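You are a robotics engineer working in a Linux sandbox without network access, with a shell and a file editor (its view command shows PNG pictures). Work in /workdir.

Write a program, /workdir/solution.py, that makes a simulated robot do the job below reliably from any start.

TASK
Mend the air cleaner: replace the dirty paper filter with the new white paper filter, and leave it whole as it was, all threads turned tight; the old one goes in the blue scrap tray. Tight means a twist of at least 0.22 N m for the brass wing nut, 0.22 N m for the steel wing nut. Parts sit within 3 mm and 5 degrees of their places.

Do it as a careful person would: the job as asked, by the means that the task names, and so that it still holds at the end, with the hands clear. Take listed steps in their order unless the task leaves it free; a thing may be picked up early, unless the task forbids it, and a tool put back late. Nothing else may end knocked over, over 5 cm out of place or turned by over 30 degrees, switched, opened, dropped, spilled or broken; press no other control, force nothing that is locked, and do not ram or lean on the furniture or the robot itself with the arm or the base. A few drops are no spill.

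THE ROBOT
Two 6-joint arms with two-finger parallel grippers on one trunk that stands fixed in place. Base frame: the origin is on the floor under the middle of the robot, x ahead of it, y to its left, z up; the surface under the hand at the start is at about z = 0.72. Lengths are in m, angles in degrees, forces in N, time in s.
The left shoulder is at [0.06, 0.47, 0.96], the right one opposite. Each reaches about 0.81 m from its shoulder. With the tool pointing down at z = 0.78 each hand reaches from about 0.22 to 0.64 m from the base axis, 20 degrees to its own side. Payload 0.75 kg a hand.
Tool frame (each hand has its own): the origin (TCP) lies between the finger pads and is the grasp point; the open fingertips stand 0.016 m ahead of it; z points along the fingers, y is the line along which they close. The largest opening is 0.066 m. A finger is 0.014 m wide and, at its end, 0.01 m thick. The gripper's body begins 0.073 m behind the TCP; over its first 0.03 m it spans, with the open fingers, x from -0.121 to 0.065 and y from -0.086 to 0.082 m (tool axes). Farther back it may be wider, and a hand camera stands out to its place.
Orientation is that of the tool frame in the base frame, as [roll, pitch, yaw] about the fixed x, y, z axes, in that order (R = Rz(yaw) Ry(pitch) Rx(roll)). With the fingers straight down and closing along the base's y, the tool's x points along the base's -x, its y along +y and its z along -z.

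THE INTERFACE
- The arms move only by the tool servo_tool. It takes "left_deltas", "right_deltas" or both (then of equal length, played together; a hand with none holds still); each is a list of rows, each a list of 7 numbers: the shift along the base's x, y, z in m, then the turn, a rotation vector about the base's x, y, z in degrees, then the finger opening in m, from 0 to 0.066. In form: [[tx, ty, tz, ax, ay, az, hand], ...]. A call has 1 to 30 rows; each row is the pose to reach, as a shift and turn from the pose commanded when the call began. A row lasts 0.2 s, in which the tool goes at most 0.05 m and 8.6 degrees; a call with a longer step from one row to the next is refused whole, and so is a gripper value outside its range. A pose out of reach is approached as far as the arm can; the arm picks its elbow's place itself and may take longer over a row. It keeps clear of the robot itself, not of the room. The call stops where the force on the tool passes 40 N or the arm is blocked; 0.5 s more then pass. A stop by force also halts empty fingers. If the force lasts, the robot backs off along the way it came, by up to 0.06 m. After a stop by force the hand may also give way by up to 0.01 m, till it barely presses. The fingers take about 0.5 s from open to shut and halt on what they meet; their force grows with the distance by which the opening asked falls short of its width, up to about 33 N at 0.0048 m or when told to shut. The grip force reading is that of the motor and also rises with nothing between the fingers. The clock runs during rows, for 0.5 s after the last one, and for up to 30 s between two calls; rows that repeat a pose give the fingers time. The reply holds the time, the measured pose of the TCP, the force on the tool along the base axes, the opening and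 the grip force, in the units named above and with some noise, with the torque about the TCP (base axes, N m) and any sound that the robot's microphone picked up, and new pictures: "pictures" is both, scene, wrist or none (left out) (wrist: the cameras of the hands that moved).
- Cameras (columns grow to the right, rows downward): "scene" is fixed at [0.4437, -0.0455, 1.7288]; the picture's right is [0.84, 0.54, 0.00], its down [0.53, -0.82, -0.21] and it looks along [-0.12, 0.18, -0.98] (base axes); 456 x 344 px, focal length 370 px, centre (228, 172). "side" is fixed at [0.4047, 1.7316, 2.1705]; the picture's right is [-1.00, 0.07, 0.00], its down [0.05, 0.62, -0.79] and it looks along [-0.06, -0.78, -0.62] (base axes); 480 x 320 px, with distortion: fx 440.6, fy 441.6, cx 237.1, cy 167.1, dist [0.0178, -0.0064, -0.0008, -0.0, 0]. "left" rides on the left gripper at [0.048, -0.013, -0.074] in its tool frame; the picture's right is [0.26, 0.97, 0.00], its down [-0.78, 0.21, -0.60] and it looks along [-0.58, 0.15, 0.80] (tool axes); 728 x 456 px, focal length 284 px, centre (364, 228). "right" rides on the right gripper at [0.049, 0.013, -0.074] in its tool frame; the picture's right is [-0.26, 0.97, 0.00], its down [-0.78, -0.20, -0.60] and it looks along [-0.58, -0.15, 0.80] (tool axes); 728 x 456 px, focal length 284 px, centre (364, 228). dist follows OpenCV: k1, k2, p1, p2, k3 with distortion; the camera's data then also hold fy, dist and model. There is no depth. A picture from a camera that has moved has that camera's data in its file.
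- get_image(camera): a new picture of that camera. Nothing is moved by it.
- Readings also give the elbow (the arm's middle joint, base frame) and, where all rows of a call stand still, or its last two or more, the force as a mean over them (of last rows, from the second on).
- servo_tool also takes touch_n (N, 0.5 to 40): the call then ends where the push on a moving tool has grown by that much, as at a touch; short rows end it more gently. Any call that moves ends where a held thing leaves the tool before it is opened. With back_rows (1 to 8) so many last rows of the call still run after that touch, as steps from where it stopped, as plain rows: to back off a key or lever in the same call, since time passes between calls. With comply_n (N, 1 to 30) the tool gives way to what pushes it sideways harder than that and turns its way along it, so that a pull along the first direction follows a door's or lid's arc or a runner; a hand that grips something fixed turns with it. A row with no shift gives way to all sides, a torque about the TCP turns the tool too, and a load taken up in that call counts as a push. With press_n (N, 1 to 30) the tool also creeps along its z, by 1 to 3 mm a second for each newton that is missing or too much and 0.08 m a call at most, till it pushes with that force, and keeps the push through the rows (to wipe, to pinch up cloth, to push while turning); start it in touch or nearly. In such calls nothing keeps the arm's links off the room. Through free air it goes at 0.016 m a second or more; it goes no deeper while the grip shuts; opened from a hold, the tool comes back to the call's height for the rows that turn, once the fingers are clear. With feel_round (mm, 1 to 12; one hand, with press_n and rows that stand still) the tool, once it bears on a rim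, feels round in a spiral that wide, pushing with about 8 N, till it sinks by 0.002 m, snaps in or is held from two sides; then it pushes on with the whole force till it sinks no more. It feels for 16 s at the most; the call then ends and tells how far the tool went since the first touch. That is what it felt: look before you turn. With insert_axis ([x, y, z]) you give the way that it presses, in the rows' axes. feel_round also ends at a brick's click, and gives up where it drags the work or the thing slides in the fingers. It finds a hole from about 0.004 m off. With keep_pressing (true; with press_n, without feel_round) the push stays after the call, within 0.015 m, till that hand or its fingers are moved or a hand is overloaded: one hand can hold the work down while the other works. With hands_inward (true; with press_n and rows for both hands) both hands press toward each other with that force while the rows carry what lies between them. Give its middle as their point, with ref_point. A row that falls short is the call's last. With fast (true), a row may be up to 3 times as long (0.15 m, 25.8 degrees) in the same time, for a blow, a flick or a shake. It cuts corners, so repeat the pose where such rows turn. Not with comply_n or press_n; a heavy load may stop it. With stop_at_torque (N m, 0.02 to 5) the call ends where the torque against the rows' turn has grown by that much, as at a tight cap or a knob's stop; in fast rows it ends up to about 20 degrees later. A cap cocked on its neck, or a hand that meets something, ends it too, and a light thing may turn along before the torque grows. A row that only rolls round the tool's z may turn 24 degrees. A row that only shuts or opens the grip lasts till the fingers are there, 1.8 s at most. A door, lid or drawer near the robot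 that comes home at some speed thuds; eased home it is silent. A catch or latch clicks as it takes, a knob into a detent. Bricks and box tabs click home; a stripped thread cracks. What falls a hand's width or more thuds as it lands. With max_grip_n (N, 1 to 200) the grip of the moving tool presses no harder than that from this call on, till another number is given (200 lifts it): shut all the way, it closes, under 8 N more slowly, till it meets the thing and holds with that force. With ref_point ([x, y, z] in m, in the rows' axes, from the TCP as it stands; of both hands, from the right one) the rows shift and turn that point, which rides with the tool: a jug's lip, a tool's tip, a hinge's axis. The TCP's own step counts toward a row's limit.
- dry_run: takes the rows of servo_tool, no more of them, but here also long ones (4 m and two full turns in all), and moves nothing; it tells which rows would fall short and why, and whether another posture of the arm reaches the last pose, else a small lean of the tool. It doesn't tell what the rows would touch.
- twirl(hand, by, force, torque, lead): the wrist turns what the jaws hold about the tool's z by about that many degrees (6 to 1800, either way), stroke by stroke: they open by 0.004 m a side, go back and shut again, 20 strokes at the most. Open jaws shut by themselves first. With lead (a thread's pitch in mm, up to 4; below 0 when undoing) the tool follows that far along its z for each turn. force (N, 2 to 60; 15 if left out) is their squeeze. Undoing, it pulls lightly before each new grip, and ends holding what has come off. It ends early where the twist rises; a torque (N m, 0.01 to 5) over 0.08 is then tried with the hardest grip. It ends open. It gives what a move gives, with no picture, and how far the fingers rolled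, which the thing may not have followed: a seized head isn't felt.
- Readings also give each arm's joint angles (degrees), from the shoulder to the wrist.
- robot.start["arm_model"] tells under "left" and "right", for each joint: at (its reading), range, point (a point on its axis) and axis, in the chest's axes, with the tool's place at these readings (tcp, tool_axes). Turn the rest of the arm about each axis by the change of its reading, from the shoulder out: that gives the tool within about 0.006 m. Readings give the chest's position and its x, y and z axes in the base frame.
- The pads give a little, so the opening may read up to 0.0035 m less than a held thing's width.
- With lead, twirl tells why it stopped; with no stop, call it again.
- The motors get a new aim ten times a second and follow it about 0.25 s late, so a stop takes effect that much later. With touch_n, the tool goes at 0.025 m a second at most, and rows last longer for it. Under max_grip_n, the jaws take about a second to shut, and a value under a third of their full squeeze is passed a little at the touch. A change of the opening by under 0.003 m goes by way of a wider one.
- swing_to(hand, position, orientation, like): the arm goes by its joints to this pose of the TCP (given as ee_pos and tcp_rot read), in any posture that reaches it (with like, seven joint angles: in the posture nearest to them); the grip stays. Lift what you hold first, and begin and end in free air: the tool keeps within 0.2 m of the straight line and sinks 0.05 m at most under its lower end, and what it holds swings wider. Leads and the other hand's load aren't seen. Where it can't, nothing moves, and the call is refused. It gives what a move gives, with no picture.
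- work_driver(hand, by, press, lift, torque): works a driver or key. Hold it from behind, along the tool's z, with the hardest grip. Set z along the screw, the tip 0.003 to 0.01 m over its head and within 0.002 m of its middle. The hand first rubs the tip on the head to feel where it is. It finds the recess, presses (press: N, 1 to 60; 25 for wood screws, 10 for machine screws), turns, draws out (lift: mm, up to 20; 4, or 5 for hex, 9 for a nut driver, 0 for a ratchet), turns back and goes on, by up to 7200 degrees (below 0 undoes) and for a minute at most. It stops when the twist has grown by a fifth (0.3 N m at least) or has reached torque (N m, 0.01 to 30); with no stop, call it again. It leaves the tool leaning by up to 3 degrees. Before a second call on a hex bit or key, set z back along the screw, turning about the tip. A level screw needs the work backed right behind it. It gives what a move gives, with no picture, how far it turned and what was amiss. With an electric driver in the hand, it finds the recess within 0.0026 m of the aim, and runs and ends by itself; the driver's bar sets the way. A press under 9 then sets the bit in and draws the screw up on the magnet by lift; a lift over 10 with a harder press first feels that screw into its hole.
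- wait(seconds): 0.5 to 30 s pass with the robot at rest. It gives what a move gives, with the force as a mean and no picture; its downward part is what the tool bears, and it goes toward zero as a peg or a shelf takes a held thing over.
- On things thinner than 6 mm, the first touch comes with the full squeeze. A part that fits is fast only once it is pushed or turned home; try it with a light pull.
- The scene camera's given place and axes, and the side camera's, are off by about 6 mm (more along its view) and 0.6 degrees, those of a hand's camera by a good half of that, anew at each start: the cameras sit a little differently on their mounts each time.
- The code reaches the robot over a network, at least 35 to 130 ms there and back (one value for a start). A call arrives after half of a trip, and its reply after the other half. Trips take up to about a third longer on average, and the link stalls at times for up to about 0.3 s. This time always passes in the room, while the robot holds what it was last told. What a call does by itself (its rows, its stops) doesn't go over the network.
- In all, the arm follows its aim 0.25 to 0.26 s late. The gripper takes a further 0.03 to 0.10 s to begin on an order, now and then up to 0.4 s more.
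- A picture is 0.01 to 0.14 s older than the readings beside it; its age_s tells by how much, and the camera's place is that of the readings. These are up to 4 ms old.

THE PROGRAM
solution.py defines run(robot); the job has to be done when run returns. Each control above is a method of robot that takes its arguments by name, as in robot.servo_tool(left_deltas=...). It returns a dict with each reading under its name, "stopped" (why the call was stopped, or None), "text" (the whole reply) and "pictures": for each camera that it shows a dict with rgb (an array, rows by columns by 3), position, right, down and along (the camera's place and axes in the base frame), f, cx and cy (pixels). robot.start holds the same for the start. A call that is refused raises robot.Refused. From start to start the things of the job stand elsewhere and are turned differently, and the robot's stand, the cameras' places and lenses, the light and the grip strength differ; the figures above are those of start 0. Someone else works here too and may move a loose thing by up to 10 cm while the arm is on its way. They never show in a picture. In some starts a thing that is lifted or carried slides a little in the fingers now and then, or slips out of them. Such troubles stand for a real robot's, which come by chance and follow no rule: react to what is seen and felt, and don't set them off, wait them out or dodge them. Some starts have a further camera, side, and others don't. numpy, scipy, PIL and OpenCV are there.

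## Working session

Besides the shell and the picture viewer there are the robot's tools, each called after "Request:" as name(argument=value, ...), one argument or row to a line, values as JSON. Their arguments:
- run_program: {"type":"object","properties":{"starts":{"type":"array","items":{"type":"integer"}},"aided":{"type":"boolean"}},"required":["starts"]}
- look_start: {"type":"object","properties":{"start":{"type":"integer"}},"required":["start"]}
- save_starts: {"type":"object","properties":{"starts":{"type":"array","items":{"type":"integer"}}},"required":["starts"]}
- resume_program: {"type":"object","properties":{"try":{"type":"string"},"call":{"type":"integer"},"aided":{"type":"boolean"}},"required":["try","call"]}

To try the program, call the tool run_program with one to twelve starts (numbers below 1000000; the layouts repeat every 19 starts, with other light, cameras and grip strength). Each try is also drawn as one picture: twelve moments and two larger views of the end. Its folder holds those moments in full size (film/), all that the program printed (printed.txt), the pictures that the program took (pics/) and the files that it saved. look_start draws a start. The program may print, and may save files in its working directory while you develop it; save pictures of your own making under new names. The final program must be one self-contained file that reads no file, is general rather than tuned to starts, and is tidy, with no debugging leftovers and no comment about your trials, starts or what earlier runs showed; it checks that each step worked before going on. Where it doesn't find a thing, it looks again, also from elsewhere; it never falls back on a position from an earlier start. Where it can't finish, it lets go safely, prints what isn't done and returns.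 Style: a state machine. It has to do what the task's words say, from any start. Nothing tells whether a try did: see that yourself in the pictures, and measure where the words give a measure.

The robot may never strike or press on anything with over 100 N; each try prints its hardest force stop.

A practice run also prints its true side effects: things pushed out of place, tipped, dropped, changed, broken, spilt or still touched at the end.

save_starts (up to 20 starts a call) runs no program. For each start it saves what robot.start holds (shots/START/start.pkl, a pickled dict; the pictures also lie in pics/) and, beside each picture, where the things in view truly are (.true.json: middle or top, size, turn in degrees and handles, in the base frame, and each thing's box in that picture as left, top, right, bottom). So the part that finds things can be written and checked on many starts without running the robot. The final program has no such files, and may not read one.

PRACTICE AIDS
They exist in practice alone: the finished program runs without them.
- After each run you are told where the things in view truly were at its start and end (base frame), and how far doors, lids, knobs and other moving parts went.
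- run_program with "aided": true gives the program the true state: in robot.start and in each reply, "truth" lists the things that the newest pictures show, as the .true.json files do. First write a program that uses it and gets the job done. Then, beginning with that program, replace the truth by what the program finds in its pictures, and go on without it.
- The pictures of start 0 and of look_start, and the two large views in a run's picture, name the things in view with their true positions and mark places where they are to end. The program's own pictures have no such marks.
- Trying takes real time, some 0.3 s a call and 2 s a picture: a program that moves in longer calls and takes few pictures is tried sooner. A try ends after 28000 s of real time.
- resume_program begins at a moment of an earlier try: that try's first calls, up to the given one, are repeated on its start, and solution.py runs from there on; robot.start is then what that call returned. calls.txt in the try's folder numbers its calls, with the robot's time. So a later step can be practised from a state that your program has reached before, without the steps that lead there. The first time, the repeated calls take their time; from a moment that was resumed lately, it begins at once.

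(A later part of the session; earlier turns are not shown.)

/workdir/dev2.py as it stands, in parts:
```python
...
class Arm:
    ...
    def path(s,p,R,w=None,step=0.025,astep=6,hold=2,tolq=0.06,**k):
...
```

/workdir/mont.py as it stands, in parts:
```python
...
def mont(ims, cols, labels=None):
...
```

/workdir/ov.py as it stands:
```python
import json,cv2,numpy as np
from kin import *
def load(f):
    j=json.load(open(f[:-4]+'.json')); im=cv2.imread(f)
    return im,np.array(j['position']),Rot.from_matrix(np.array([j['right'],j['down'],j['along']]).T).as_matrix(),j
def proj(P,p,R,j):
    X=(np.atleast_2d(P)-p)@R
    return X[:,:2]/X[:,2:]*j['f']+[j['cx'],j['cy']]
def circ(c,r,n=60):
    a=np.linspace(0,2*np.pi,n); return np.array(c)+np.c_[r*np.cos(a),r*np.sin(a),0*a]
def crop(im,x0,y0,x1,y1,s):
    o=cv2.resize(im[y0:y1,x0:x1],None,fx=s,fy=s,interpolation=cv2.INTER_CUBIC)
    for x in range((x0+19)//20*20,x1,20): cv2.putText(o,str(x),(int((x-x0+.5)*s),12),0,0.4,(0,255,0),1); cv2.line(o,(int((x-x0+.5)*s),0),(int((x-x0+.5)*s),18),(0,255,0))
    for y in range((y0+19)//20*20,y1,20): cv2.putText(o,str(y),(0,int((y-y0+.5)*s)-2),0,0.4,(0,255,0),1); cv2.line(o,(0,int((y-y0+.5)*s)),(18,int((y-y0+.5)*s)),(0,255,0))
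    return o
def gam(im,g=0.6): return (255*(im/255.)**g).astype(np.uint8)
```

Request:
run_program(
  starts=[212,213,214,215,216,217,218,219,220,221,222,223],
)

```text
start 212: the program ran to its end; ended at 1182 s after 711 calls; force stops 0; side effects: none; picture: runs/054_start212/film.png
truly, at the start (base frame, m): white paper filter middle [0.433, 0.262, 0.75], turned -113.0 degrees; air cleaner cover middle [0.305, 0.1, 0.837], turned -90.0 degrees; steel wing nut middle [0.305, 0.1, 0.897], turned -90.0 degrees; scrap top [0.3, -0.1, 0.724], turned -90.0 degrees; blue scrap tray middle [0.3, -0.1, 0.735], turned -90.0 degrees; air cleaner base middle [0.305, 0.1, 0.81], turned -90.0 degrees; torch middle [0.545, -0.23, 0.742], turned -90.0 degrees
truly, at the end (base frame, m): white paper filter middle [0.306, 0.098, 0.816], turned -138.0 degrees; air cleaner cover middle [0.307, 0.098, 0.837], turned -83.0 degrees; steel wing nut middle [0.306, 0.099, 0.897], turned 81.0 degrees; dirty paper filter middle [0.3, -0.1, 0.754], turned -108.0 degrees; scrap top [0.3, -0.1, 0.724], turned -90.0 degrees; microfibre cloth middle [0.34, -0.421, 0.723]
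the air cleaner is mended

start 213: the program ran to its end; ended at 2357 s after 1232 calls; force stops 0; side effects: none; picture: runs/054_start213/film.png
truly, at the start (base frame, m): white paper filter middle [0.35, 0.269, 0.75], turned -111.0 degrees; air cleaner cover middle [0.355, 0.05, 0.837], turned -90.0 degrees; steel wing nut middle [0.355, 0.05, 0.897], turned -90.0 degrees; scrap top [0.35, -0.15, 0.724], turned -90.0 degrees; blue scrap tray middle [0.35, -0.15, 0.735], turned -90.0 degrees; air cleaner base middle [0.355, 0.05, 0.81], turned -90.0 degrees; torch middle [0.595, -0.28, 0.742], turned -90.0 degrees
truly, at the end (base frame, m): white paper filter middle [0.355, 0.049, 0.816], turned -118.0 degrees; yellow foam sleeve middle [0.654, 0.055, 0.742], turned -8.0 degrees; brass wing nut middle [0.355, 0.05, 0.855], turned 8.0 degrees; air cleaner cover middle [0.534, 0.306, 0.771], turned -53.0 degrees; steel wing nut middle [0.445, 0.196, 0.729], turned -61.0 degrees; dirty paper filter middle [0.349, -0.148, 0.754], turned -102.0 degrees; scrap top [0.35, -0.15, 0.724], turned -90.0 degrees; microfibre cloth middle [0.391, -0.471, 0.723]
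PICK_UP: the foam sleeve is not where it was
CHOOSE: no hand can take the foam sleeve to its next place
CHOOSE: no hand can take the foam sleeve to its next place
CHOOSE: no hand can take the foam sleeve to its next place
CHOOSE: no hand can take the foam sleeve to its next place
CHOOSE: no hand can take the foam sleeve to its next place
CHOOSE: no hand can take the foam sleeve to its next place
CHOOSE: no hand can take the foam sleeve to its next place
CHOOSE: no hand can take the foam sleeve to its next place
not done: foam sleeve, cover, steel wing nut

start 214: the program ran to its end; ended at 1176 s after 671 calls; force stops 0; side effects: none; picture: runs/054_start214/film.png
truly, at the start (base frame, m): white paper filter middle [0.347, 0.319, 0.75], turned 40.0 degrees; air cleaner cover middle [0.355, 0.15, 0.837], turned -90.0 degrees; steel wing nut middle [0.355, 0.15, 0.897], turned -90.0 degrees; scrap top [0.35, -0.05, 0.724], turned -90.0 degrees; blue scrap tray middle [0.35, -0.05, 0.735], turned -90.0 degrees; air cleaner base middle [0.355, 0.15, 0.81], turned -90.0 degrees; torch middle [0.595, -0.18, 0.742], turned -90.0 degrees
truly, at the end (base frame, m): white paper filter middle [0.357, 0.149, 0.816], turned 35.0 degrees; air cleaner cover middle [0.358, 0.149, 0.837], turned -91.0 degrees; steel wing nut middle [0.357, 0.15, 0.897], turned 95.0 degrees; dirty paper filter middle [0.349, -0.05, 0.754], turned -43.0 degrees; scrap top [0.35, -0.051, 0.724], turned -90.0 degrees; microfibre cloth middle [0.39, -0.371, 0.723]
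the air cleaner is mended

start 215: the program ran to its end; ended at 1434 s after 778 calls; force stops 0; side effects: none; picture: runs/054_start215/film.png
truly, at the start (base frame, m): white paper filter middle [0.361, 0.213, 0.75], turned -24.0 degrees; air cleaner cover middle [0.405, -0.05, 0.837], turned -90.0 degrees; steel wing nut middle [0.405, -0.05, 0.897], turned -90.0 degrees; scrap top [0.4, -0.25, 0.724], turned -90.0 degrees; air cleaner base middle [0.405, -0.05, 0.81], turned -90.0 degrees; blue scrap tray middle [0.4, -0.25, 0.735], turned -90.0 degrees
truly, at the end (base frame, m): white paper filter middle [0.408, -0.048, 0.816], turned -39.0 degrees; yellow foam sleeve middle [0.409, -0.047, 0.812], turned -86.0 degrees; brass wing nut middle [0.408, -0.049, 0.855], turned 13.0 degrees; air cleaner cover middle [0.408, -0.048, 0.837], turned -89.0 degrees; steel wing nut middle [0.408, -0.049, 0.897], turned 12.0 degrees; dirty paper filter middle [0.403, -0.25, 0.754], turned -102.0 degrees; scrap top [0.401, -0.249, 0.724], turned -90.0 degrees; microfibre cloth middle [0.44, -0.571, 0.723]
LIFT_OFF: the right arm stopped: stopped in row 2 (right hand): the held thing left the tool; the commanded pose is now the measured one
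CHECK: the steel wing nut is not on its seat
the air cleaner is mended

start 216: the program ran to its end; ended at 1120 s after 521 calls; force stops 0; side effects: ac dirty was dropped, not set down; picture: runs/054_start216/film.png
truly, at the start (base frame, m): white paper filter middle [0.375, 0.199, 0.75], turned 95.0 degrees; air cleaner cover middle [0.355, 0.05, 0.837], turned -90.0 degrees; steel wing nut middle [0.355, 0.05, 0.897], turned -90.0 degrees; scrap top [0.35, -0.15, 0.724], turned -90.0 degrees; blue scrap tray middle [0.35, -0.15, 0.735], turned -90.0 degrees; air cleaner base middle [0.355, 0.05, 0.81], turned -90.0 degrees; torch middle [0.595, -0.28, 0.742], turned -90.0 degrees
truly, at the end (base frame, m): white paper filter middle [0.375, 0.199, 0.75], turned 95.0 degrees; yellow foam sleeve middle [0.315, 0.313, 0.742], turned -84.0 degrees; brass wing nut middle [0.494, 0.099, 0.729], turned 164.0 degrees; air cleaner cover middle [0.523, 0.329, 0.771], turned -51.0 degrees; steel wing nut middle [0.51, 0.203, 0.729], turned 129.0 degrees; dirty paper filter middle [0.403, -0.013, 0.756], turned 164.0 degrees; scrap top [0.35, -0.15, 0.724], turned -90.0 degrees; microfibre cloth middle [0.39, -0.471, 0.723]
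truly, parts that move: pliers jaw turns from 0 (shut) to 32 (open) degrees: 0 at the start, 0 to 0 on the way, 0 at the end
SET_DOWN: the right arm stopped: stopped in row 12 (right hand): the held thing left the tool; the commanded pose is now the measured one
CHOOSE: no hand can take the dirty filter to its next place
CHOOSE: no hand can take the dirty filter to its next place
CHOOSE: no hand can take the dirty filter to its next place
CHOOSE: no hand can take the dirty filter to its next place
CHOOSE: no hand can take the dirty filter to its next place
CHOOSE: no hand can take the dirty filter to its next place
CHOOSE: no hand can take the dirty filter to its next place
CHOOSE: no hand can take the dirty filter to its next place
not done: dirty filter, new filter, brass wing nut, foam sleeve, cover, steel wing nut

start 217: the program ran to its end; ended at 1199 s after 678 calls; force stops 0; side effects: none; picture: runs/054_start217/film.png
truly, at the start (base frame, m): white paper filter middle [0.318, 0.277, 0.75], turned 82.0 degrees; air cleaner cover middle [0.305, 0.1, 0.837], turned -90.0 degrees; steel wing nut middle [0.305, 0.1, 0.897], turned -90.0 degrees; scrap top [0.3, -0.1, 0.724], turned -90.0 degrees; air cleaner base middle [0.305, 0.1, 0.81], turned -90.0 degrees; blue scrap tray middle [0.3, -0.1, 0.735], turned -90.0 degrees; torch middle [0.545, -0.23, 0.742], turned -90.0 degrees
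truly, at the end (base frame, m): white paper filter middle [0.305, 0.099, 0.816], turned 79.0 degrees; air cleaner cover middle [0.306, 0.098, 0.837], turned -88.0 degrees; steel wing nut middle [0.306, 0.099, 0.897], turned 81.0 degrees; dirty paper filter middle [0.285, -0.113, 0.754], turned -100.0 degrees; scrap top [0.3, -0.1, 0.724], turned -90.0 degrees; microfibre cloth middle [0.34, -0.421, 0.723]
PICK_UP: the brass wing nut is not where it was
the air cleaner is mended

start 218: the program ran to its end; ended at 1211 s after 681 calls; force stops 0; side effects: none; picture: runs/054_start218/film.png
truly, at the start (base frame, m): white paper filter middle [0.396, 0.347, 0.75], turned 94.0 degrees; air cleaner cover middle [0.405, 0.15, 0.837], turned -90.0 degrees; steel wing nut middle [0.405, 0.15, 0.897], turned -90.0 degrees; scrap top [0.4, -0.05, 0.724], turned -90.0 degrees; blue scrap tray middle [0.4, -0.05, 0.735], turned -90.0 degrees; air cleaner base middle [0.405, 0.15, 0.81], turned -90.0 degrees; torch middle [0.645, -0.18, 0.742], turned -90.0 degrees
truly, at the end (base frame, m): white paper filter middle [0.408, 0.149, 0.816], turned 86.0 degrees; air cleaner cover middle [0.409, 0.149, 0.837], turned -91.0 degrees; steel wing nut middle [0.407, 0.15, 0.897], turned -81.0 degrees; dirty paper filter middle [0.401, -0.05, 0.754], turned -59.0 degrees; scrap top [0.401, -0.051, 0.724], turned -90.0 degrees; microfibre cloth middle [0.44, -0.371, 0.723]
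the air cleaner is mended

start 219: the program ran to its end; ended at 1209 s after 684 calls; force stops 0; side effects: none; picture: runs/054_start219/film.png
truly, at the start (base frame, m): white paper filter middle [0.428, 0.3, 0.75], turned -90.0 degrees; air cleaner cover middle [0.305, 0.1, 0.837], turned -90.0 degrees; steel wing nut middle [0.305, 0.1, 0.897], turned -90.0 degrees; scrap top [0.3, -0.1, 0.724], turned -90.0 degrees; air cleaner base middle [0.305, 0.1, 0.81], turned -90.0 degrees; blue scrap tray middle [0.3, -0.1, 0.735], turned -90.0 degrees
truly, at the end (base frame, m): white paper filter middle [0.306, 0.098, 0.816], turned -127.0 degrees; air cleaner cover middle [0.306, 0.098, 0.837], turned -84.0 degrees; steel wing nut middle [0.306, 0.099, 0.897], turned 84.0 degrees; dirty paper filter middle [0.299, -0.113, 0.754], turned -102.0 degrees; scrap top [0.3, -0.101, 0.724], turned -90.0 degrees; microfibre cloth middle [0.341, -0.421, 0.723]
the air cleaner is mended

start 220: the program ran to its end; ended at 1398 s after 836 calls; force stops 0; side effects: none; picture: runs/054_start220/film.png
truly, at the start (base frame, m): white paper filter middle [0.324, 0.256, 0.75], turned 7.0 degrees; air cleaner cover middle [0.355, 0.05, 0.837], turned -90.0 degrees; steel wing nut middle [0.355, 0.05, 0.897], turned -90.0 degrees; scrap top [0.35, -0.15, 0.724], turned -90.0 degrees; blue scrap tray middle [0.35, -0.15, 0.735], turned -90.0 degrees; air cleaner base middle [0.355, 0.05, 0.81], turned -90.0 degrees; torch middle [0.595, -0.28, 0.742], turned -90.0 degrees
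truly, at the end (base frame, m): white paper filter middle [0.357, 0.048, 0.816], turned 7.0 degrees; air cleaner cover middle [0.357, 0.048, 0.837], turned -96.0 degrees; steel wing nut middle [0.356, 0.049, 0.897], turned 84.0 degrees; dirty paper filter middle [0.351, -0.15, 0.754], turned -104.0 degrees; scrap top [0.351, -0.149, 0.724], turned -90.0 degrees; microfibre cloth middle [0.39, -0.471, 0.723]
CHECK: the cover is not on its seat
the air cleaner is mended

start 221: the program ran to its end; ended at 1502 s after 818 calls; force stops 0; side effects: none; picture: runs/054_start221/film.png
truly, at the start (base frame, m): white paper filter middle [0.493, 0.134, 0.75], turned 88.0 degrees; air cleaner cover middle [0.355, 0.05, 0.837], turned -90.0 degrees; steel wing nut middle [0.355, 0.05, 0.897], turned -90.0 degrees; scrap top [0.35, -0.15, 0.724], turned -90.0 degrees; blue scrap tray middle [0.35, -0.15, 0.735], turned -90.0 degrees; air cleaner base middle [0.355, 0.05, 0.81], turned -90.0 degrees
truly, at the end (base frame, m): white paper filter middle [0.356, 0.049, 0.816], turned 72.0 degrees; air cleaner cover middle [0.356, 0.048, 0.837], turned -85.0 degrees; steel wing nut middle [0.356, 0.049, 0.897], turned -97.0 degrees; dirty paper filter middle [0.352, -0.147, 0.754], turned -104.0 degrees; scrap top [0.351, -0.149, 0.724], turned -90.0 degrees; microfibre cloth middle [0.39, -0.471, 0.723]
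CHECK: the cover is not on its seat
the air cleaner is mended

start 222: the program ran to its end; ended at 1376 s after 770 calls; force stops 0; side effects: none; picture: runs/054_start222/film.png
truly, at the start (base frame, m): white paper filter middle [0.363, 0.136, 0.75], turned 26.0 degrees; air cleaner cover middle [0.428, -0.067, 0.837], turned -45.0 degrees; steel wing nut middle [0.428, -0.067, 0.897], turned -45.0 degrees; scrap top [0.566, -0.212, 0.724], turned -45.0 degrees; air cleaner base middle [0.428, -0.067, 0.81], turned -45.0 degrees
truly, at the end (base frame, m): white paper filter middle [0.429, -0.066, 0.816], turned 22.0 degrees; air cleaner cover middle [0.43, -0.066, 0.837], turned -48.0 degrees; steel wing nut middle [0.429, -0.066, 0.897], turned -47.0 degrees; dirty paper filter middle [0.567, -0.21, 0.754], turned -30.0 degrees; scrap top [0.566, -0.212, 0.724], turned -45.0 degrees
truly, parts that move: pliers jaw turns from 0 (shut) to 32 (open) degrees: 0 at the start, 0 to 0 on the way, 0 at the end
LIFT_OFF: the right arm stopped: stopped in row 2 (right hand): the held thing left the tool; the commanded pose is now the measured one
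the air cleaner is mended

start 223: the program ran to its end; ended at 1346 s after 837 calls; force stops 0; side effects: none; picture: runs/054_start223/film.png
truly, at the start (base frame, m): white paper filter middle [0.472, 0.217, 0.75], turned -150.0 degrees; air cleaner cover middle [0.455, -0.05, 0.837], turned -90.0 degrees; steel wing nut middle [0.455, -0.05, 0.897], turned -90.0 degrees; scrap top [0.45, -0.25, 0.724], turned -90.0 degrees; air cleaner base middle [0.455, -0.05, 0.81], turned -90.0 degrees; blue scrap tray middle [0.45, -0.25, 0.735], turned -90.0 degrees
truly, at the end (base frame, m): white paper filter middle [0.458, -0.049, 0.816], turned 40.0 degrees; yellow foam sleeve middle [0.459, -0.048, 0.812], turned -89.0 degrees; brass wing nut middle [0.457, -0.049, 0.855], turned 15.0 degrees; air cleaner cover middle [0.457, -0.049, 0.837], turned -86.0 degrees; steel wing nut middle [0.457, -0.049, 0.897], turned -175.0 degrees; dirty paper filter middle [0.451, -0.248, 0.754], turned -107.0 degrees; scrap top [0.45, -0.25, 0.724], turned -90.0 degrees; microfibre cloth middle [0.491, -0.571, 0.723]
PUT_ON: the left arm stopped: stopped in row 9 (left hand): the held thing left the tool; the commanded pose is now the measured one
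the air cleaner is mended
```

View /workdir/runs/054_start216/film.png

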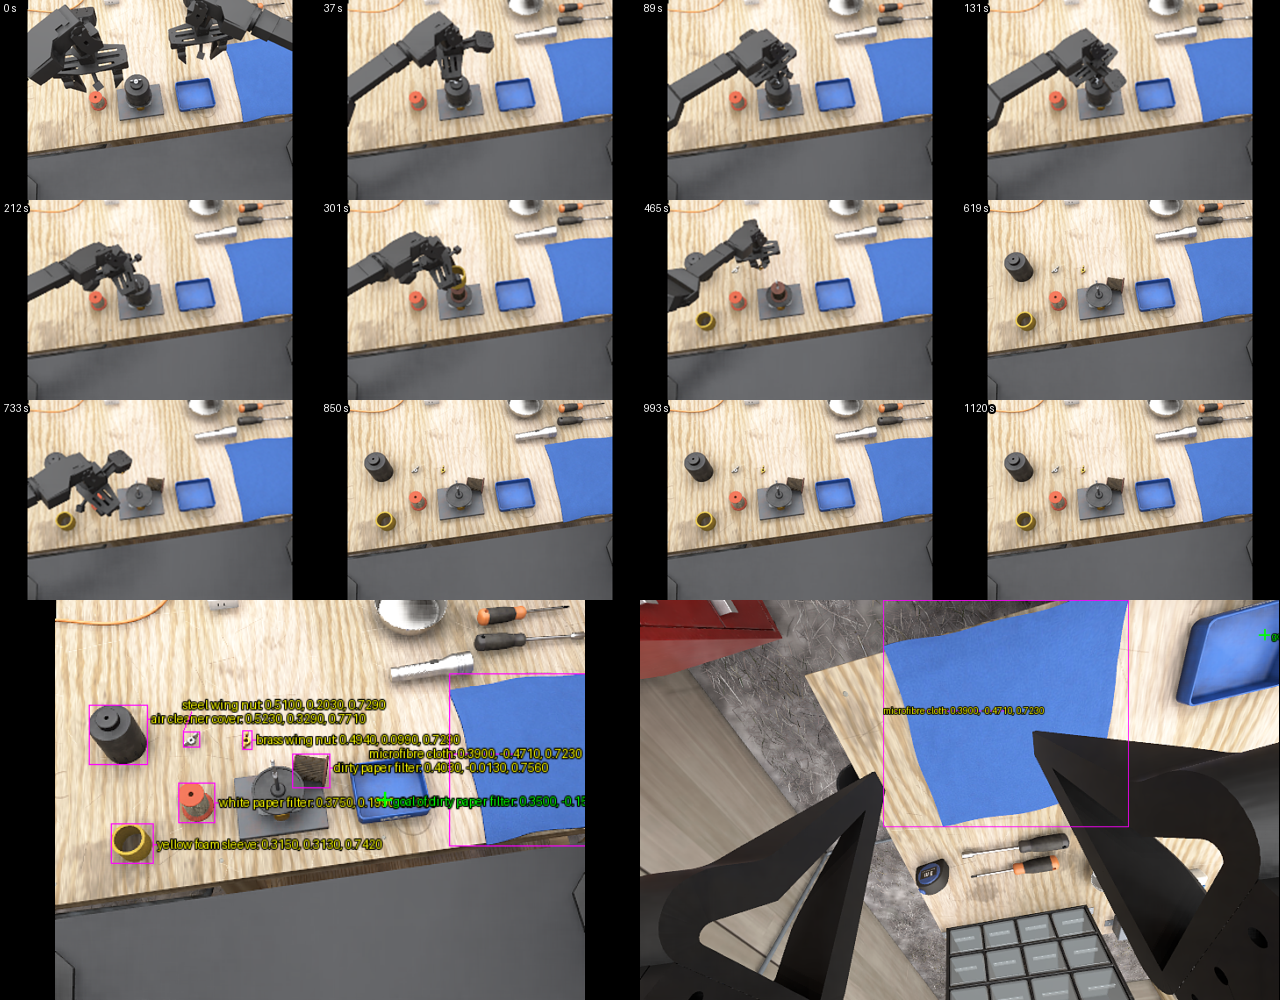

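```bash
cd /workdir; ls runs/054_start216 runs/054_start216/film; grep -n "left the tool" runs/054_start216/calls.txt | cut -c1-300; sed -n 1,3p runs/054_start216/calls.txt | cut -c1-200; cat devh.py
```

```text
runs/054_start216:
calls.txt
film
film.png
pics
printed.txt
solution.py

runs/054_start216/film:
00_0s.png
01_37s.png
02_89s.png
03_131s.png
04_212s.png
05_301s.png
06_465s.png
07_619s.png
08_733s.png
09_850s.png
10_993s.png
11_1120s.png
1 2.4 s swing_to
2 4.5 s swing_to
3 4.6 s get_image


# ======== development harness
import pickle, time, os
np.set_printoptions(precision=4,suppress=True,linewidth=200,legacy='1.25')
LOG=[]; CALL0=[0]
_call=Link.call
def _logged(self,name,**k):
    try: o=_call(self,name,**k)
    except Trouble:
        LOG.append((name,k,None)); raise
    LOG.append((name,k,{a:b for a,b in o.items() if a!='pictures'})); return o
Link.call=_logged
def ncall(): return CALL0[0]+len(LOG)
def extra(o): return ' | '.join(l for l in o['text'].split('\n') if not l.startswith(('left_','right_','time_s','chest','left joints','right joints')))
def show(a,tag=''):
    print(ncall(),tag,a.read('ee_pos'),a.read('tcp_rot'),'F',a.read('contact_force'),'M',a.read('moment'),'w',a.read('width'),a.read('gripper_force'),'j7',a.read('joint angles')[6],extra(a.link.readings))
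def perr(P,G): return np.round((P.pos-G.pos)*1000,1),np.round(np.degrees(turn_vector(P.rot@G.rot.T)),1)
def savelog(): pickle.dump(LOG,open('log.pkl','wb'))
Link.__getstate__=lambda s:{'readings':{k:v for k,v in s.readings.items() if k!='pictures'}}
_G=globals()
def _named(o):
    for n,v in _G.items():
        if v is o and not n.startswith('_'): return n
class _P(pickle.Pickler):
    def persistent_id(s,o):
        if isinstance(o,Enum): return 'State.'+o.name
        if isinstance(o,Thing) or (callable(o) and getattr(o,'__module__','')==_G['__name__'] and hasattr(o,'__name__')): return _named(o)
class _U(pickle.Unpickler):
    def persistent_load(s,n): return eval(n,_G)
def ckpt(name,obj):
    with open(f'ck_{name}.pkl','wb') as f: _P(f).dump((ncall(),obj))
def restore(robot,run,name):
    import glob
    n,obj=_U(open(glob.glob(f'/workdir/runs/{run}*/ck_{name}.pkl')[0],'rb')).load(); CALL0[0]=n
    L=obj['L'] if isinstance(obj,dict) else obj.link
    if hasattr(obj,'tray'): obj.bench.tray=obj.tray
    L.robot=robot; return obj
def truth(L,name):
    for t in L.readings.get('truth',[]):
        if name in t['name']: return t
def ptruth(L,*names):
    for n in names:
        t=truth(L,n)
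        if t: print('     truth',t['name'],t.get('centre'),'yaw',t.get('yaw'),'tilt',t.get('tilt'),t.get('size'),t.get('foot_top_z'))
Planner.failures=Counter()
Job.detours=Counter(); Stop.axis=UP
Bench.bulky=True
```

```bash
cd /workdir && awk '{print $1,$2,$4}' runs/054_start216/calls.txt | sed -n 285,335p | paste -sd' ' | fold -w 200; ls runs/054_start216/pics | grep png | tail -75 | head -30 | paste -sd' '; ls -d runs/0[34]*_start* | awk -F'start' '{print $2%19, $0}' | sort -n | awk '$1==4||$1==7'; cat mont.py
```

```text
285 513.4 servo_tool 286 514.4 servo_tool 287 515.5 servo_tool 288 516.5 servo_tool 289 517.5 servo_tool 290 518.5 servo_tool 291 519.4 servo_tool 292 520.4 servo_tool 293 521.4 servo_tool 294 522.4 s
ervo_tool 295 523.4 servo_tool 296 524.3 servo_tool 297 524.4 get_image 298 527.3 servo_tool 299 528.6 servo_tool 300 529.4 servo_tool 301 530.4 servo_tool 302 532.1 servo_tool 303 534.5 swing_to 304 
534.6 get_image 305 538.6 servo_tool 306 538.6 get_image 307 540.0 get_image 308 543.5 get_image 309 547.2 servo_tool 310 547.3 get_image 311 549.1 swing_to 312 552.4 servo_tool 313 552.5 get_image 31
4 554.0 get_image 315 558.4 get_image 316 561.5 servo_tool 317 561.6 get_image 318 567.2 servo_tool 319 567.3 get_image 320 572.0 servo_tool 321 572.0 get_image 322 577.5 servo_tool 323 577.6 get_imag
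e 324 582.5 servo_tool 325 582.5 get_image 326 587.6 servo_tool 327 587.6 get_image 328 593.2 servo_tool 329 593.3 get_image 330 617.0 servo_tool 331 619.3 swing_to 332 619.3 get_image 333 623.3 servo
_tool 334 623.4 get_image 335 627.1 servo_tool
381_right.png 384_left.png 386_left.png 388_left.png 390_left.png 392_left.png 395_left.png 399_right.png 403_left.png 405_left.png 409_scene.png 411_right.png 413_right.png 416_left.png 418_left.png 420_left.png 424_right.png 429_left.png 431_left.png 433_left.png 435_left.png 437_left.png 440_scene.png 442_right.png 444_right.png 447_left.png 449_left.png 451_left.png 455_right.png 460_left.png
4 runs/031_start42
4 runs/032_start42
4 runs/033_start42
4 runs/034_start42
4 runs/035_start42
4 runs/036_start42
4 runs/037_start42
4 runs/038_start42
4 runs/049_start175
7 runs/040_start83
import cv2, numpy as np, sys
def mont(ims, cols, labels=None):
    h=max(i.shape[0] for i in ims); w=max(i.shape[1] for i in ims)
    rows=(len(ims)+cols-1)//cols
    M=np.zeros((rows*h,cols*w,3),np.uint8)
    for k,im in enumerate(ims):
        r,c=divmod(k,cols)
        M[r*h:r*h+im.shape[0],c*w:c*w+im.shape[1]]=im
        if labels: cv2.putText(M,str(labels[k]),(c*w+4,r*h+16),cv2.FONT_HERSHEY_SIMPLEX,0.55,(0,255,255),2)
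    return M
def plot(series, size=(520,170), title='', line=True):
    """series: list of (x,y,color)"""
    W,H=size; im=np.full((H,W,3),255,np.uint8)
    xs=np.concatenate([np.asarray(s[0],float) for s in series]); ys=np.concatenate([np.asarray(s[1],float) for s in series])
    x0,x1,y0,y1=xs.min(),xs.max()+1e-9,ys.min(),ys.max()+1e-9
    f=lambda x,y:(int(45+(x-x0)/(x1-x0)*(W-55)),int(H-18-(y-y0)/(y1-y0)*(H-30)))
    if y0<0<y1: cv2.line(im,f(x0,0),f(x1,0),(200,200,200))
    if x0<0<x1: cv2.line(im,f(0,y0),f(0,y1),(200,200,200))
    for x,y,c in series:
        P=[f(a,b) for a,b in zip(x,y)]
        for i,p in enumerate(P):
            cv2.circle(im,p,2,c,-1)
            if line and i: cv2.line(im,P[i-1],p,c,1)
    t=lambda s,p:cv2.putText(im,s,p,cv2.FONT_HERSHEY_SIMPLEX,0.38,(0,0,0),1)
    t('%.3g'%y1,(1,14));t('%.3g'%y0,(1,H-18));t('%.3g'%x0,(40,H-4));t('%.3g'%x1,(W-45,H-4));t(title,(W//2-30,H-4))
    cv2.rectangle(im,(0,0),(W-1,H-1),(0,0,0))
    return im
```

```bash
cd /workdir && ls runs/054_start216/pics | grep png | awk -F_ '$1>=270 && $1<=345' | paste -sd' '; python3 - <<'EOF'
import cv2,glob,os
from mont import mont
from ov import gam
fs=[f for f in sorted(glob.glob('runs/054_start216/pics/*.png')) if 285<=int(os.path.basename(f)[:3])<=318 and 'scene' not in f]
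fs=fs[1:2]+fs[-5:]
cv2.imwrite('tmp/a.png',mont([cv2.resize(gam(cv2.imread(f),0.7),None,fx=0.8,fy=0.8) for f in fs],3,[os.path.basename(f) for f in fs]))
EOF
```

```text
274_left.png 284_left.png 286_left.png 303_left.png 309_right.png 311_right.png 313_right.png 319_right.png 340_right.png
```

View /workdir/tmp/a.png

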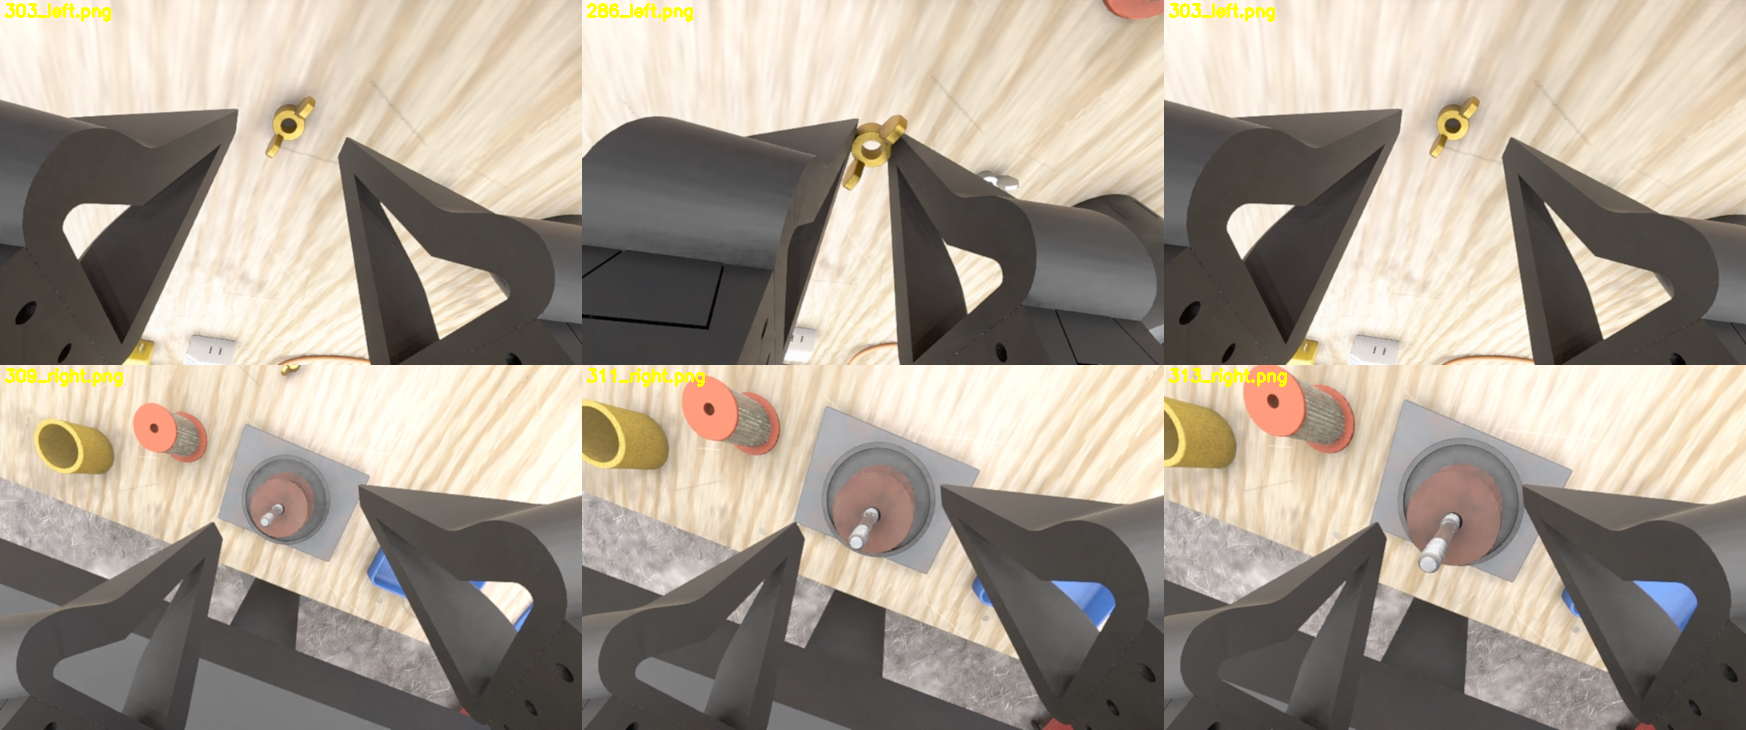

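```bash
cd /workdir && ls runs/054_start216/pics | grep png | awk -F_ '$1>=340 && $1<=385' | paste -sd' '; python3 - <<'EOF'
import cv2,glob,os
from mont import mont
from ov import gam
fs=[f for f in sorted(glob.glob('runs/054_start216/pics/*.png')) if 340<=int(os.path.basename(f)[:3])<=376 and 'scene' not in f]
fs=fs[:1]+fs[-5:]
cv2.imwrite('tmp/a.png',mont([cv2.resize(gam(cv2.imread(f),0.7),None,fx=0.8,fy=0.8) for f in fs],3,[os.path.basename(f) for f in fs]))
EOF
```

```text
340_right.png 347_scene.png 349_right.png 350_right.png 351_right.png 353_right.png 356_left.png 357_left.png 358_left.png 360_left.png 363_left.png 365_left.png 367_left.png 369_left.png 371_left.png 373_left.png 377_scene.png 379_right.png 381_right.png 384_left.png
```

View /workdir/tmp/a.png

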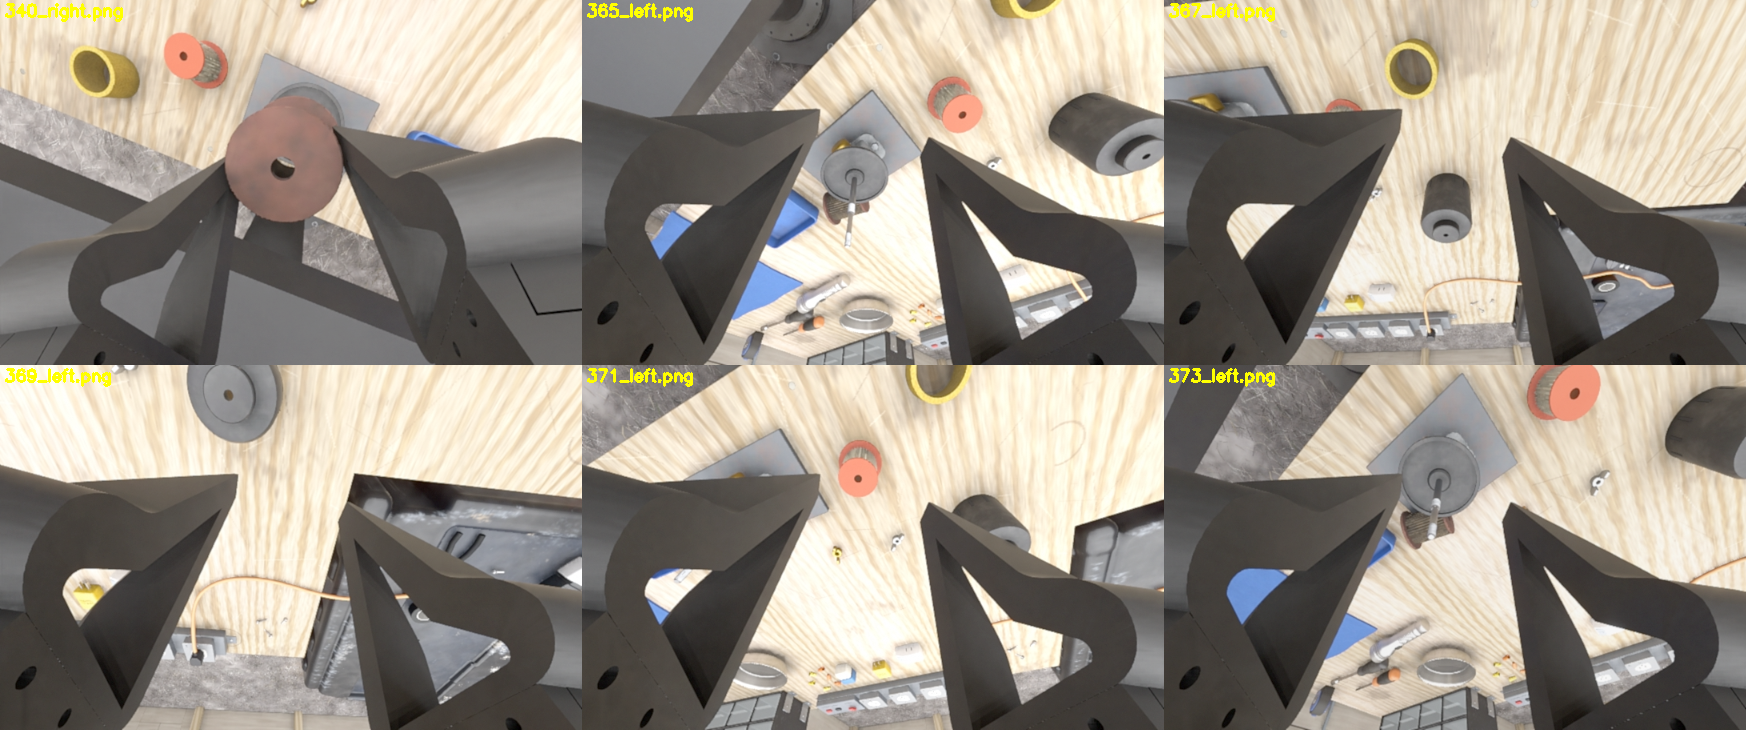

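```bash
cd /workdir && cat t/fell2.py; ls t | paste -sd' '; ls runs/040_start83 | grep ck_ | grep CHOOSE | paste -sd' '; ls runs/049_start175 | grep CHOOSE | paste -sd' '; for d in runs/04[0379]_start* runs/039_* runs/03[12]_*; do s=${d##*start}; echo "$((s%19)) $d $(ls $d | grep -c CHOOSE)"; done | sort -n | paste -sd' '
```

```text
# fallen parts of run 031: fits from above, and false fits of every round part on those pictures
exec(open('/workdir/vv.py').read().split("if __name__")[0])
if len(sys.argv)>1: exec(open('/workdir/old/src_v1/d_things.py').read())
P={p.name:p for p in (COVER,SLEEVE,OLD_FILTER,NEW_FILTER)}
for d in sorted(glob.glob('/workdir/runs/031_*')):
    if not os.path.exists(d+'/fell.pkl'): continue
    run=os.path.basename(d); done=set()
    for name,ns,n,t in pickle.load(open(d+'/fell.pkl','rb')):
        if name not in P or ns in done: continue
        done.add(ns); c=np.array(t['centre'])
        if c[2]>0.8: continue
        v,_=getview(run,n); out=[]
        for part in P.values():
            p,s=best_of(loose_fits(v,part,c+[0.02,-0.02,0],0.09),0.86)
            if part.name==name: print(run[4:],n,name,'tilt',t['tilt'],'->',p and (np.round(1000*(p.at(part.middle)-c)),round(angle_between(p.axis,UP))),round(s,2),end=' ')
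            else: out.append(f"{part.name[:5]} {s:.2f}"+(f" {np.round(1000*(p.at(part.middle)-c))}" if s>0.66 else ''))
        print('| others',', '.join(out),flush=True)
aside.py aside2.py basemv.py brk.py cock.py cock2.py cock3.py cover.py cover2.py dev.py drift.py drift2.py drop.py expo.py expo2.py fell2.py fp.py fp2.py fp3.py handshape.py leans.py lo.py lying.py lying2.py lying3.py lying_run.py mapt.py moved.py obl.py p63.py p63b.py p70.py p70b.py p71.py p_reset.py pl2.py plans.py puts.py q71.py ref.py refind.py refind2.py refind3.py rise.py scr.py seat.py seq.py slv.py t1.py t10.py t11.py t12.py t2.py t3.py t4.py t5.py t6.py t7.py t8.py t9.py topple.py undo.py uns.py unsall.py yawt.py zz.py
ck_130_CHOOSE.pkl ck_14_CHOOSE.pkl ck_179_CHOOSE.pkl ck_248_CHOOSE.pkl ck_308_CHOOSE.pkl ck_382_CHOOSE.pkl ck_472_CHOOSE.pkl ck_587_CHOOSE.pkl ck_656_CHOOSE.pkl ck_723_CHOOSE.pkl ck_79_CHOOSE.pkl
ck_131_CHOOSE.pkl ck_14_CHOOSE.pkl ck_192_CHOOSE.pkl ck_270_CHOOSE.pkl ck_305_CHOOSE.pkl ck_365_CHOOSE.pkl ck_433_CHOOSE.pkl ck_536_CHOOSE.pkl ck_572_CHOOSE.pkl ck_609_CHOOSE.pkl ck_672_CHOOSE.pkl ck_737_CHOOSE.pkl ck_826_CHOOSE.pkl ck_83_CHOOSE.pkl ck_859_CHOOSE.pkl
0 runs/031_start38 2 0 runs/032_start38 0 0 runs/039_start57 14 0 runs/047_start152 12 1 runs/031_start39 6 1 runs/032_start39 0 1 runs/039_start58 13 1 runs/043_start39 11 1 runs/047_start153 11 1 runs/047_start58 11 2 runs/031_start40 3 2 runs/032_start40 0 2 runs/049_start173 12 3 runs/040_start79 11 4 runs/031_start42 3 4 runs/032_start42 0 4 runs/049_start175 15 5 runs/031_start43 6 5 runs/032_start43 0 5 runs/047_start157 12 6 runs/031_start44 2 6 runs/032_start44 0 6 runs/039_start63 14 6 runs/043_start139 11 7 runs/040_start83 11 8 runs/040_start84 11 8 runs/047_start160 11 9 runs/031_start47 1 9 runs/039_start66 13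 9 runs/043_start142 11 10 runs/049_start181 11 11 runs/040_start87 16 11 runs/043_start87 12 12 runs/049_start183 12 13 runs/039_start70 8 13 runs/040_start89 13 13 runs/043_start146 13 13 runs/047_start165 12 13 runs/049_start184 12 14 runs/039_start71 15 14 runs/040_start90 12 14 runs/043_start147 17 14 runs/047_start147 12 14 runs/047_start166 11 14 runs/047_start71 18 14 runs/049_start147 12 14 runs/049_start185 13 14 runs/049_start71 16 15 runs/031_start53 6 15 runs/032_start53 0 15 runs/039_start72 12 15 runs/043_start72 11 15 runs/047_start53 12 16 runs/040_start92 12 17 runs/039_start74 12 17 runs/043_start150 11 17 runs/049_start169 12 18 runs/040_start94 12 18 runs/049_start170 12
```

```bash
cd /workdir && cat t/seq.py; cat t/moved.py
```

```text
# offline: whole plan sequence from each first CHOOSE checkpoint
exec(open('/workdir/off.py').read())
import time,re
def sim(j,verbose):
    out=[]
    for _ in range(20):
        try: s=j.choose()
        except Trouble as e: out.append('STUCK '+j.part.name); break
        if s is State.LEAVE: break
        p,part=j.plan,j.part
        j.cleaner.parts.pop(part,None); j.bench.standing.pop(part,None)
        if p.leave.spot is None: j.cleaner.parts[part]=Pose(UP*part.seat); j.finished.add(part); w='C'
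        else:
            j.bench.standing[part]=Pose(p.leave.spot+np.r_[rng.normal(0,0.002,2),0],about_z(p.leave.heading)); w=f'{p.leave.spot[0]:.2f},{p.leave.spot[1]:.2f}'
            if part is OLD_FILTER and np.linalg.norm(p.leave.spot-j.bench.tray.pos)<0.025: j.finished.add(part); w='T'
        out.append(f"{part.name[:2]}:{p.hand.side[0]}{p.lean}{'S'*p.take.slanting}>{w}")
    return out
rng=np.random.default_rng(int(sys.argv[1])); seen=set()
for d in sorted(sum((glob.glob(f'/workdir/runs/{r}*') for r in sys.argv[2:]),[]),reverse=True):
    run=os.path.basename(d); lay=int(run.split('start')[1])%19
    if lay in seen and len(sys.argv)>3: continue
    seen.add(lay)
    f=sorted(glob.glob(d+'/ck_*CHOOSE.pkl'),key=lambda s:int(s.split('ck_')[1].split('_')[0]))[0]
    j=load(run,f.split('ck_')[1][:-4]); j.bench.reckon_heights(j.cleaner.pose); j.surveyed=True; j.failed=State.SURVEY; j.bench.room = cv2.distanceTransform(np.pad(j.bench.bare, 1).astype(np.uint8), cv2.DIST_L2, 5)[1:-1, 1:-1] * 0.005
    if int(sys.argv[1]): j.cleaner.pose=j.cleaner.pose.shifted(rng.normal(0,0.004,3))
    t=time.time(); o=sim(j,0); print(lay,run[4:],f'{time.time()-t:.0f}s',len(o),' '.join(o),flush=True)
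# offline: is there a plan after a parked part has been shifted?
exec(open('/workdir/off.py').read())
import time,re
rng=np.random.default_rng(0); seen=set(); half=int(sys.argv[1]); tot=Counter()
def step(j):
    s=j.choose(); p,part=j.plan,j.part
    if s is State.LEAVE: return None
    j.cleaner.parts.pop(part,None); j.bench.standing.pop(part,None)
    if p.leave.spot is None: j.cleaner.parts[part]=Pose(UP*part.seat); j.finished.add(part); w='C'
    else:
        j.bench.standing[part]=Pose(p.leave.spot,about_z(p.leave.heading)); w='b'
        if part is OLD_FILTER and np.linalg.norm(p.leave.spot-j.bench.tray.pos)<0.025: j.finished.add(part); w='T'
    return w
def snap(j): return dict(j.cleaner.parts),dict(j.bench.standing),set(j.finished),Counter(j.detours),j.part
def back(j,s): j.cleaner.parts,j.bench.standing,j.finished,j.detours,j.part=dict(s[0]),dict(s[1]),set(s[2]),Counter(s[3]),s[4]
for d in sorted(sum((glob.glob(f'/workdir/runs/{r}*') for r in ('047','043','040','039','034','031')),[]),reverse=True):
    run=os.path.basename(d); lay=int(run.split('start')[1])%19
    if lay in seen or (lay%2!=half if len(sys.argv)<3 else str(lay) not in sys.argv[2:]): continue
    seen.add(lay)
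    f=sorted(glob.glob(d+'/ck_*CHOOSE.pkl'),key=lambda s:int(s.split('ck_')[1].split('_')[0]))[0]
    j=load(run,f.split('ck_')[1][:-4]); j.bench.reckon_heights(j.cleaner.pose); j.surveyed=True; j.failed=State.SURVEY; j.detours=Counter(); j.bench.room = cv2.distanceTransform(np.pad(j.bench.bare, 1).astype(np.uint8), cv2.DIST_L2, 5)[1:-1, 1:-1] * 0.005
    if not hasattr(j,'finished'): continue
    while not j.fitting: step(j)
    out=[]
    for part in FITTING_ORDER:
        s0=snap(j); pose=j.bench.standing[part]; o=''
        for a in range(0,360,45):
            back(j,s0); p=pose.pos+about_z(a)[:,0]*0.08
            i,k=np.round((p[:2]-[Bench.XS[0],Bench.YS[0]])/0.005).astype(int)
            if i<0 or i>=len(Bench.XS) or j.bench.room[i,k]<part.radius+0.01 or any(np.linalg.norm(P.pos[:2]-p[:2])<q.radius+part.radius+0.015 for q,P in j.bench.standing.items() if q is not part): o+='.'; continue
            j.bench.standing[part]=Pose(p,about_z(rng.uniform(0,360))); r='L'
            for n in range(4):
                try: w=step(j)
                except Trouble: r='X'; break
                if w=='C': r=str(n); break
            o+=r; tot[part.name,r]+=1
        back(j,s0); out.append(f'{part.name[:2]}({pose.pos[0]:.2f},{pose.pos[1]:.2f}) {o}')
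        while part not in j.finished: step(j)
    print(lay,' '.join(out),flush=True)
print(sorted(tot.items()))
```

```bash
cd /workdir && sed -e "s/('047','043','040','039','034','031')/('049','047','043','040','039')/" -e "s/range(0,360,45)/range(0,360,40)/" -e "s/\[:,0\]\*0.08/[:,0]*0.09/" t/moved.py > t/moved2.py && (time timeout 500 python3 t/moved2.py 0) > tmp/c1.txt 2>&1 & cd /workdir; sleep 1; timeout 500 python3 t/moved2.py 1 > tmp/c2.txt 2>&1; wait; cat tmp/c1.txt tmp/c2.txt | sort -n
```

```text
0 ne(0.40,0.32) .000000.. br(0.43,0.21) 1.0.00... fo(0.52,0.31) 0000..00. co(0.63,0.22) 00000..00 st(0.52,0.15) 10001..11
[(('brass wing nut', '0'), 15), (('brass wing nut', '1'), 22), (('brass wing nut', 'L'), 3), (('brass wing nut', 'X'), 3), (('cover', '0'), 69), (('cover', 'X'), 2), (('foam sleeve', '0'), 40), (('foam sleeve', '1'), 3), (('foam sleeve', 'X'), 3), (('new filter', '0'), 34), (('steel wing nut', '0'), 40), (('steel wing nut', '1'), 8), (('steel wing nut', 'X'), 1)]
real	8m20.021s
sys	0m0.681s
user	8m4.709s
1 ne(0.28,0.34) 000...... br(0.40,0.15) 01....100 fo(0.40,-0.00) 000...000 co(0.51,0.31) 00000.000 st(0.39,0.27) 0000...00
2 ne(0.44,0.14) 0........ br(0.30,0.25) .001..... fo(0.54,0.22) 0000...00 co(0.46,0.03) 00....000 st(0.42,0.25) 000001..0
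3 ne(0.43,0.26) .0000..0. br(0.43,0.06) 110...0L1 fo(0.31,0.37) 0000....0 co(0.57,0.21) 0000.0000 st(0.30,0.25) .001.....
4 ne(0.35,0.27) 0000..00. br(0.49,0.10) .......1X fo(0.60,0.15) 00X0.000X co(0.54,0.31) 000000.00 st(0.46,0.21) 0000.1.00
5 ne(0.35,0.32) 00000.... br(0.49,0.13) .0....011 fo(0.61,0.15) X0000000X co(0.55,0.36) 000000.00 st(0.48,0.25) 00000..00
6 ne(0.36,0.21) 0000...00 br(0.52,-0.15) 111...... fo(0.49,-0.36) 0........ co(0.64,-0.24) 0000..... st(0.54,-0.26) 0000..X0.
7 ne(0.38,0.20) .00.0.... br(0.49,0.10) 10.0...11 fo(0.31,0.31) 000...... co(0.51,0.34) 000000..0 st(0.51,0.21) 0000..000
8 ne(0.32,0.28) .0....... br(0.43,0.04) ..0....LX fo(0.28,0.40) 000...... co(0.49,0.37) .00000... st(0.43,0.22) 1100...0.
9 ne(0.40,0.35) .000..0.. br(0.54,0.19) ......X01 fo(0.64,0.25) 10X..0001 co(0.58,0.40) 000000.00 st(0.51,0.30) 0000.1.00
10 ne(0.43,0.30) .000..00. br(0.45,0.07) 101...L11 fo(0.31,0.39) 0000..... co(0.55,0.24) 000..0000 st(0.31,0.27) ..00.....
11 ne(0.33,0.26) ...0..0.. br(0.49,0.10) 1LL....1X fo(0.42,0.36) 00000..0. co(0.55,0.28) 00000..00 st(0.45,0.21) 0000.1.00
12 ne(0.49,0.14) 0......00 br(0.33,0.21) ..11..... fo(0.55,0.25) 0000...00 co(0.31,0.39) 000....00 st(0.43,0.24) 000000...
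13 ne(0.36,0.14) 00000...0 br(0.28,0.06) 1.11..... fo(0.60,-0.33) .1....... co(0.57,0.03) X0000..X0 st(0.30,-0.05) ..01.....
14 ne(0.47,0.21) 000000000 br(0.57,-0.20) 2XX.....1 fo(0.37,0.09) 000...... co(0.75,-0.27) ..X00.... st(0.57,-0.33) 100..0...
15 ne(0.44,0.33) 00.....00 br(0.57,0.22) 1X100..11 fo(0.40,0.45) 000...... co(0.61,0.40) 000000000 st(0.39,0.24) 0........
17 ne(0.34,0.23) 0......0. br(0.45,0.16) .110.0..0 fo(0.42,0.34) .00000.0. co(0.55,0.31) 000000000 st(0.55,0.15) 1100001X1
18 ne(0.54,0.12) 000000.00 br(0.52,-0.14) .XX...... fo(0.63,-0.18) XX000...1 co(0.51,-0.35) ......... st(0.54,-0.26) 0100..001
```

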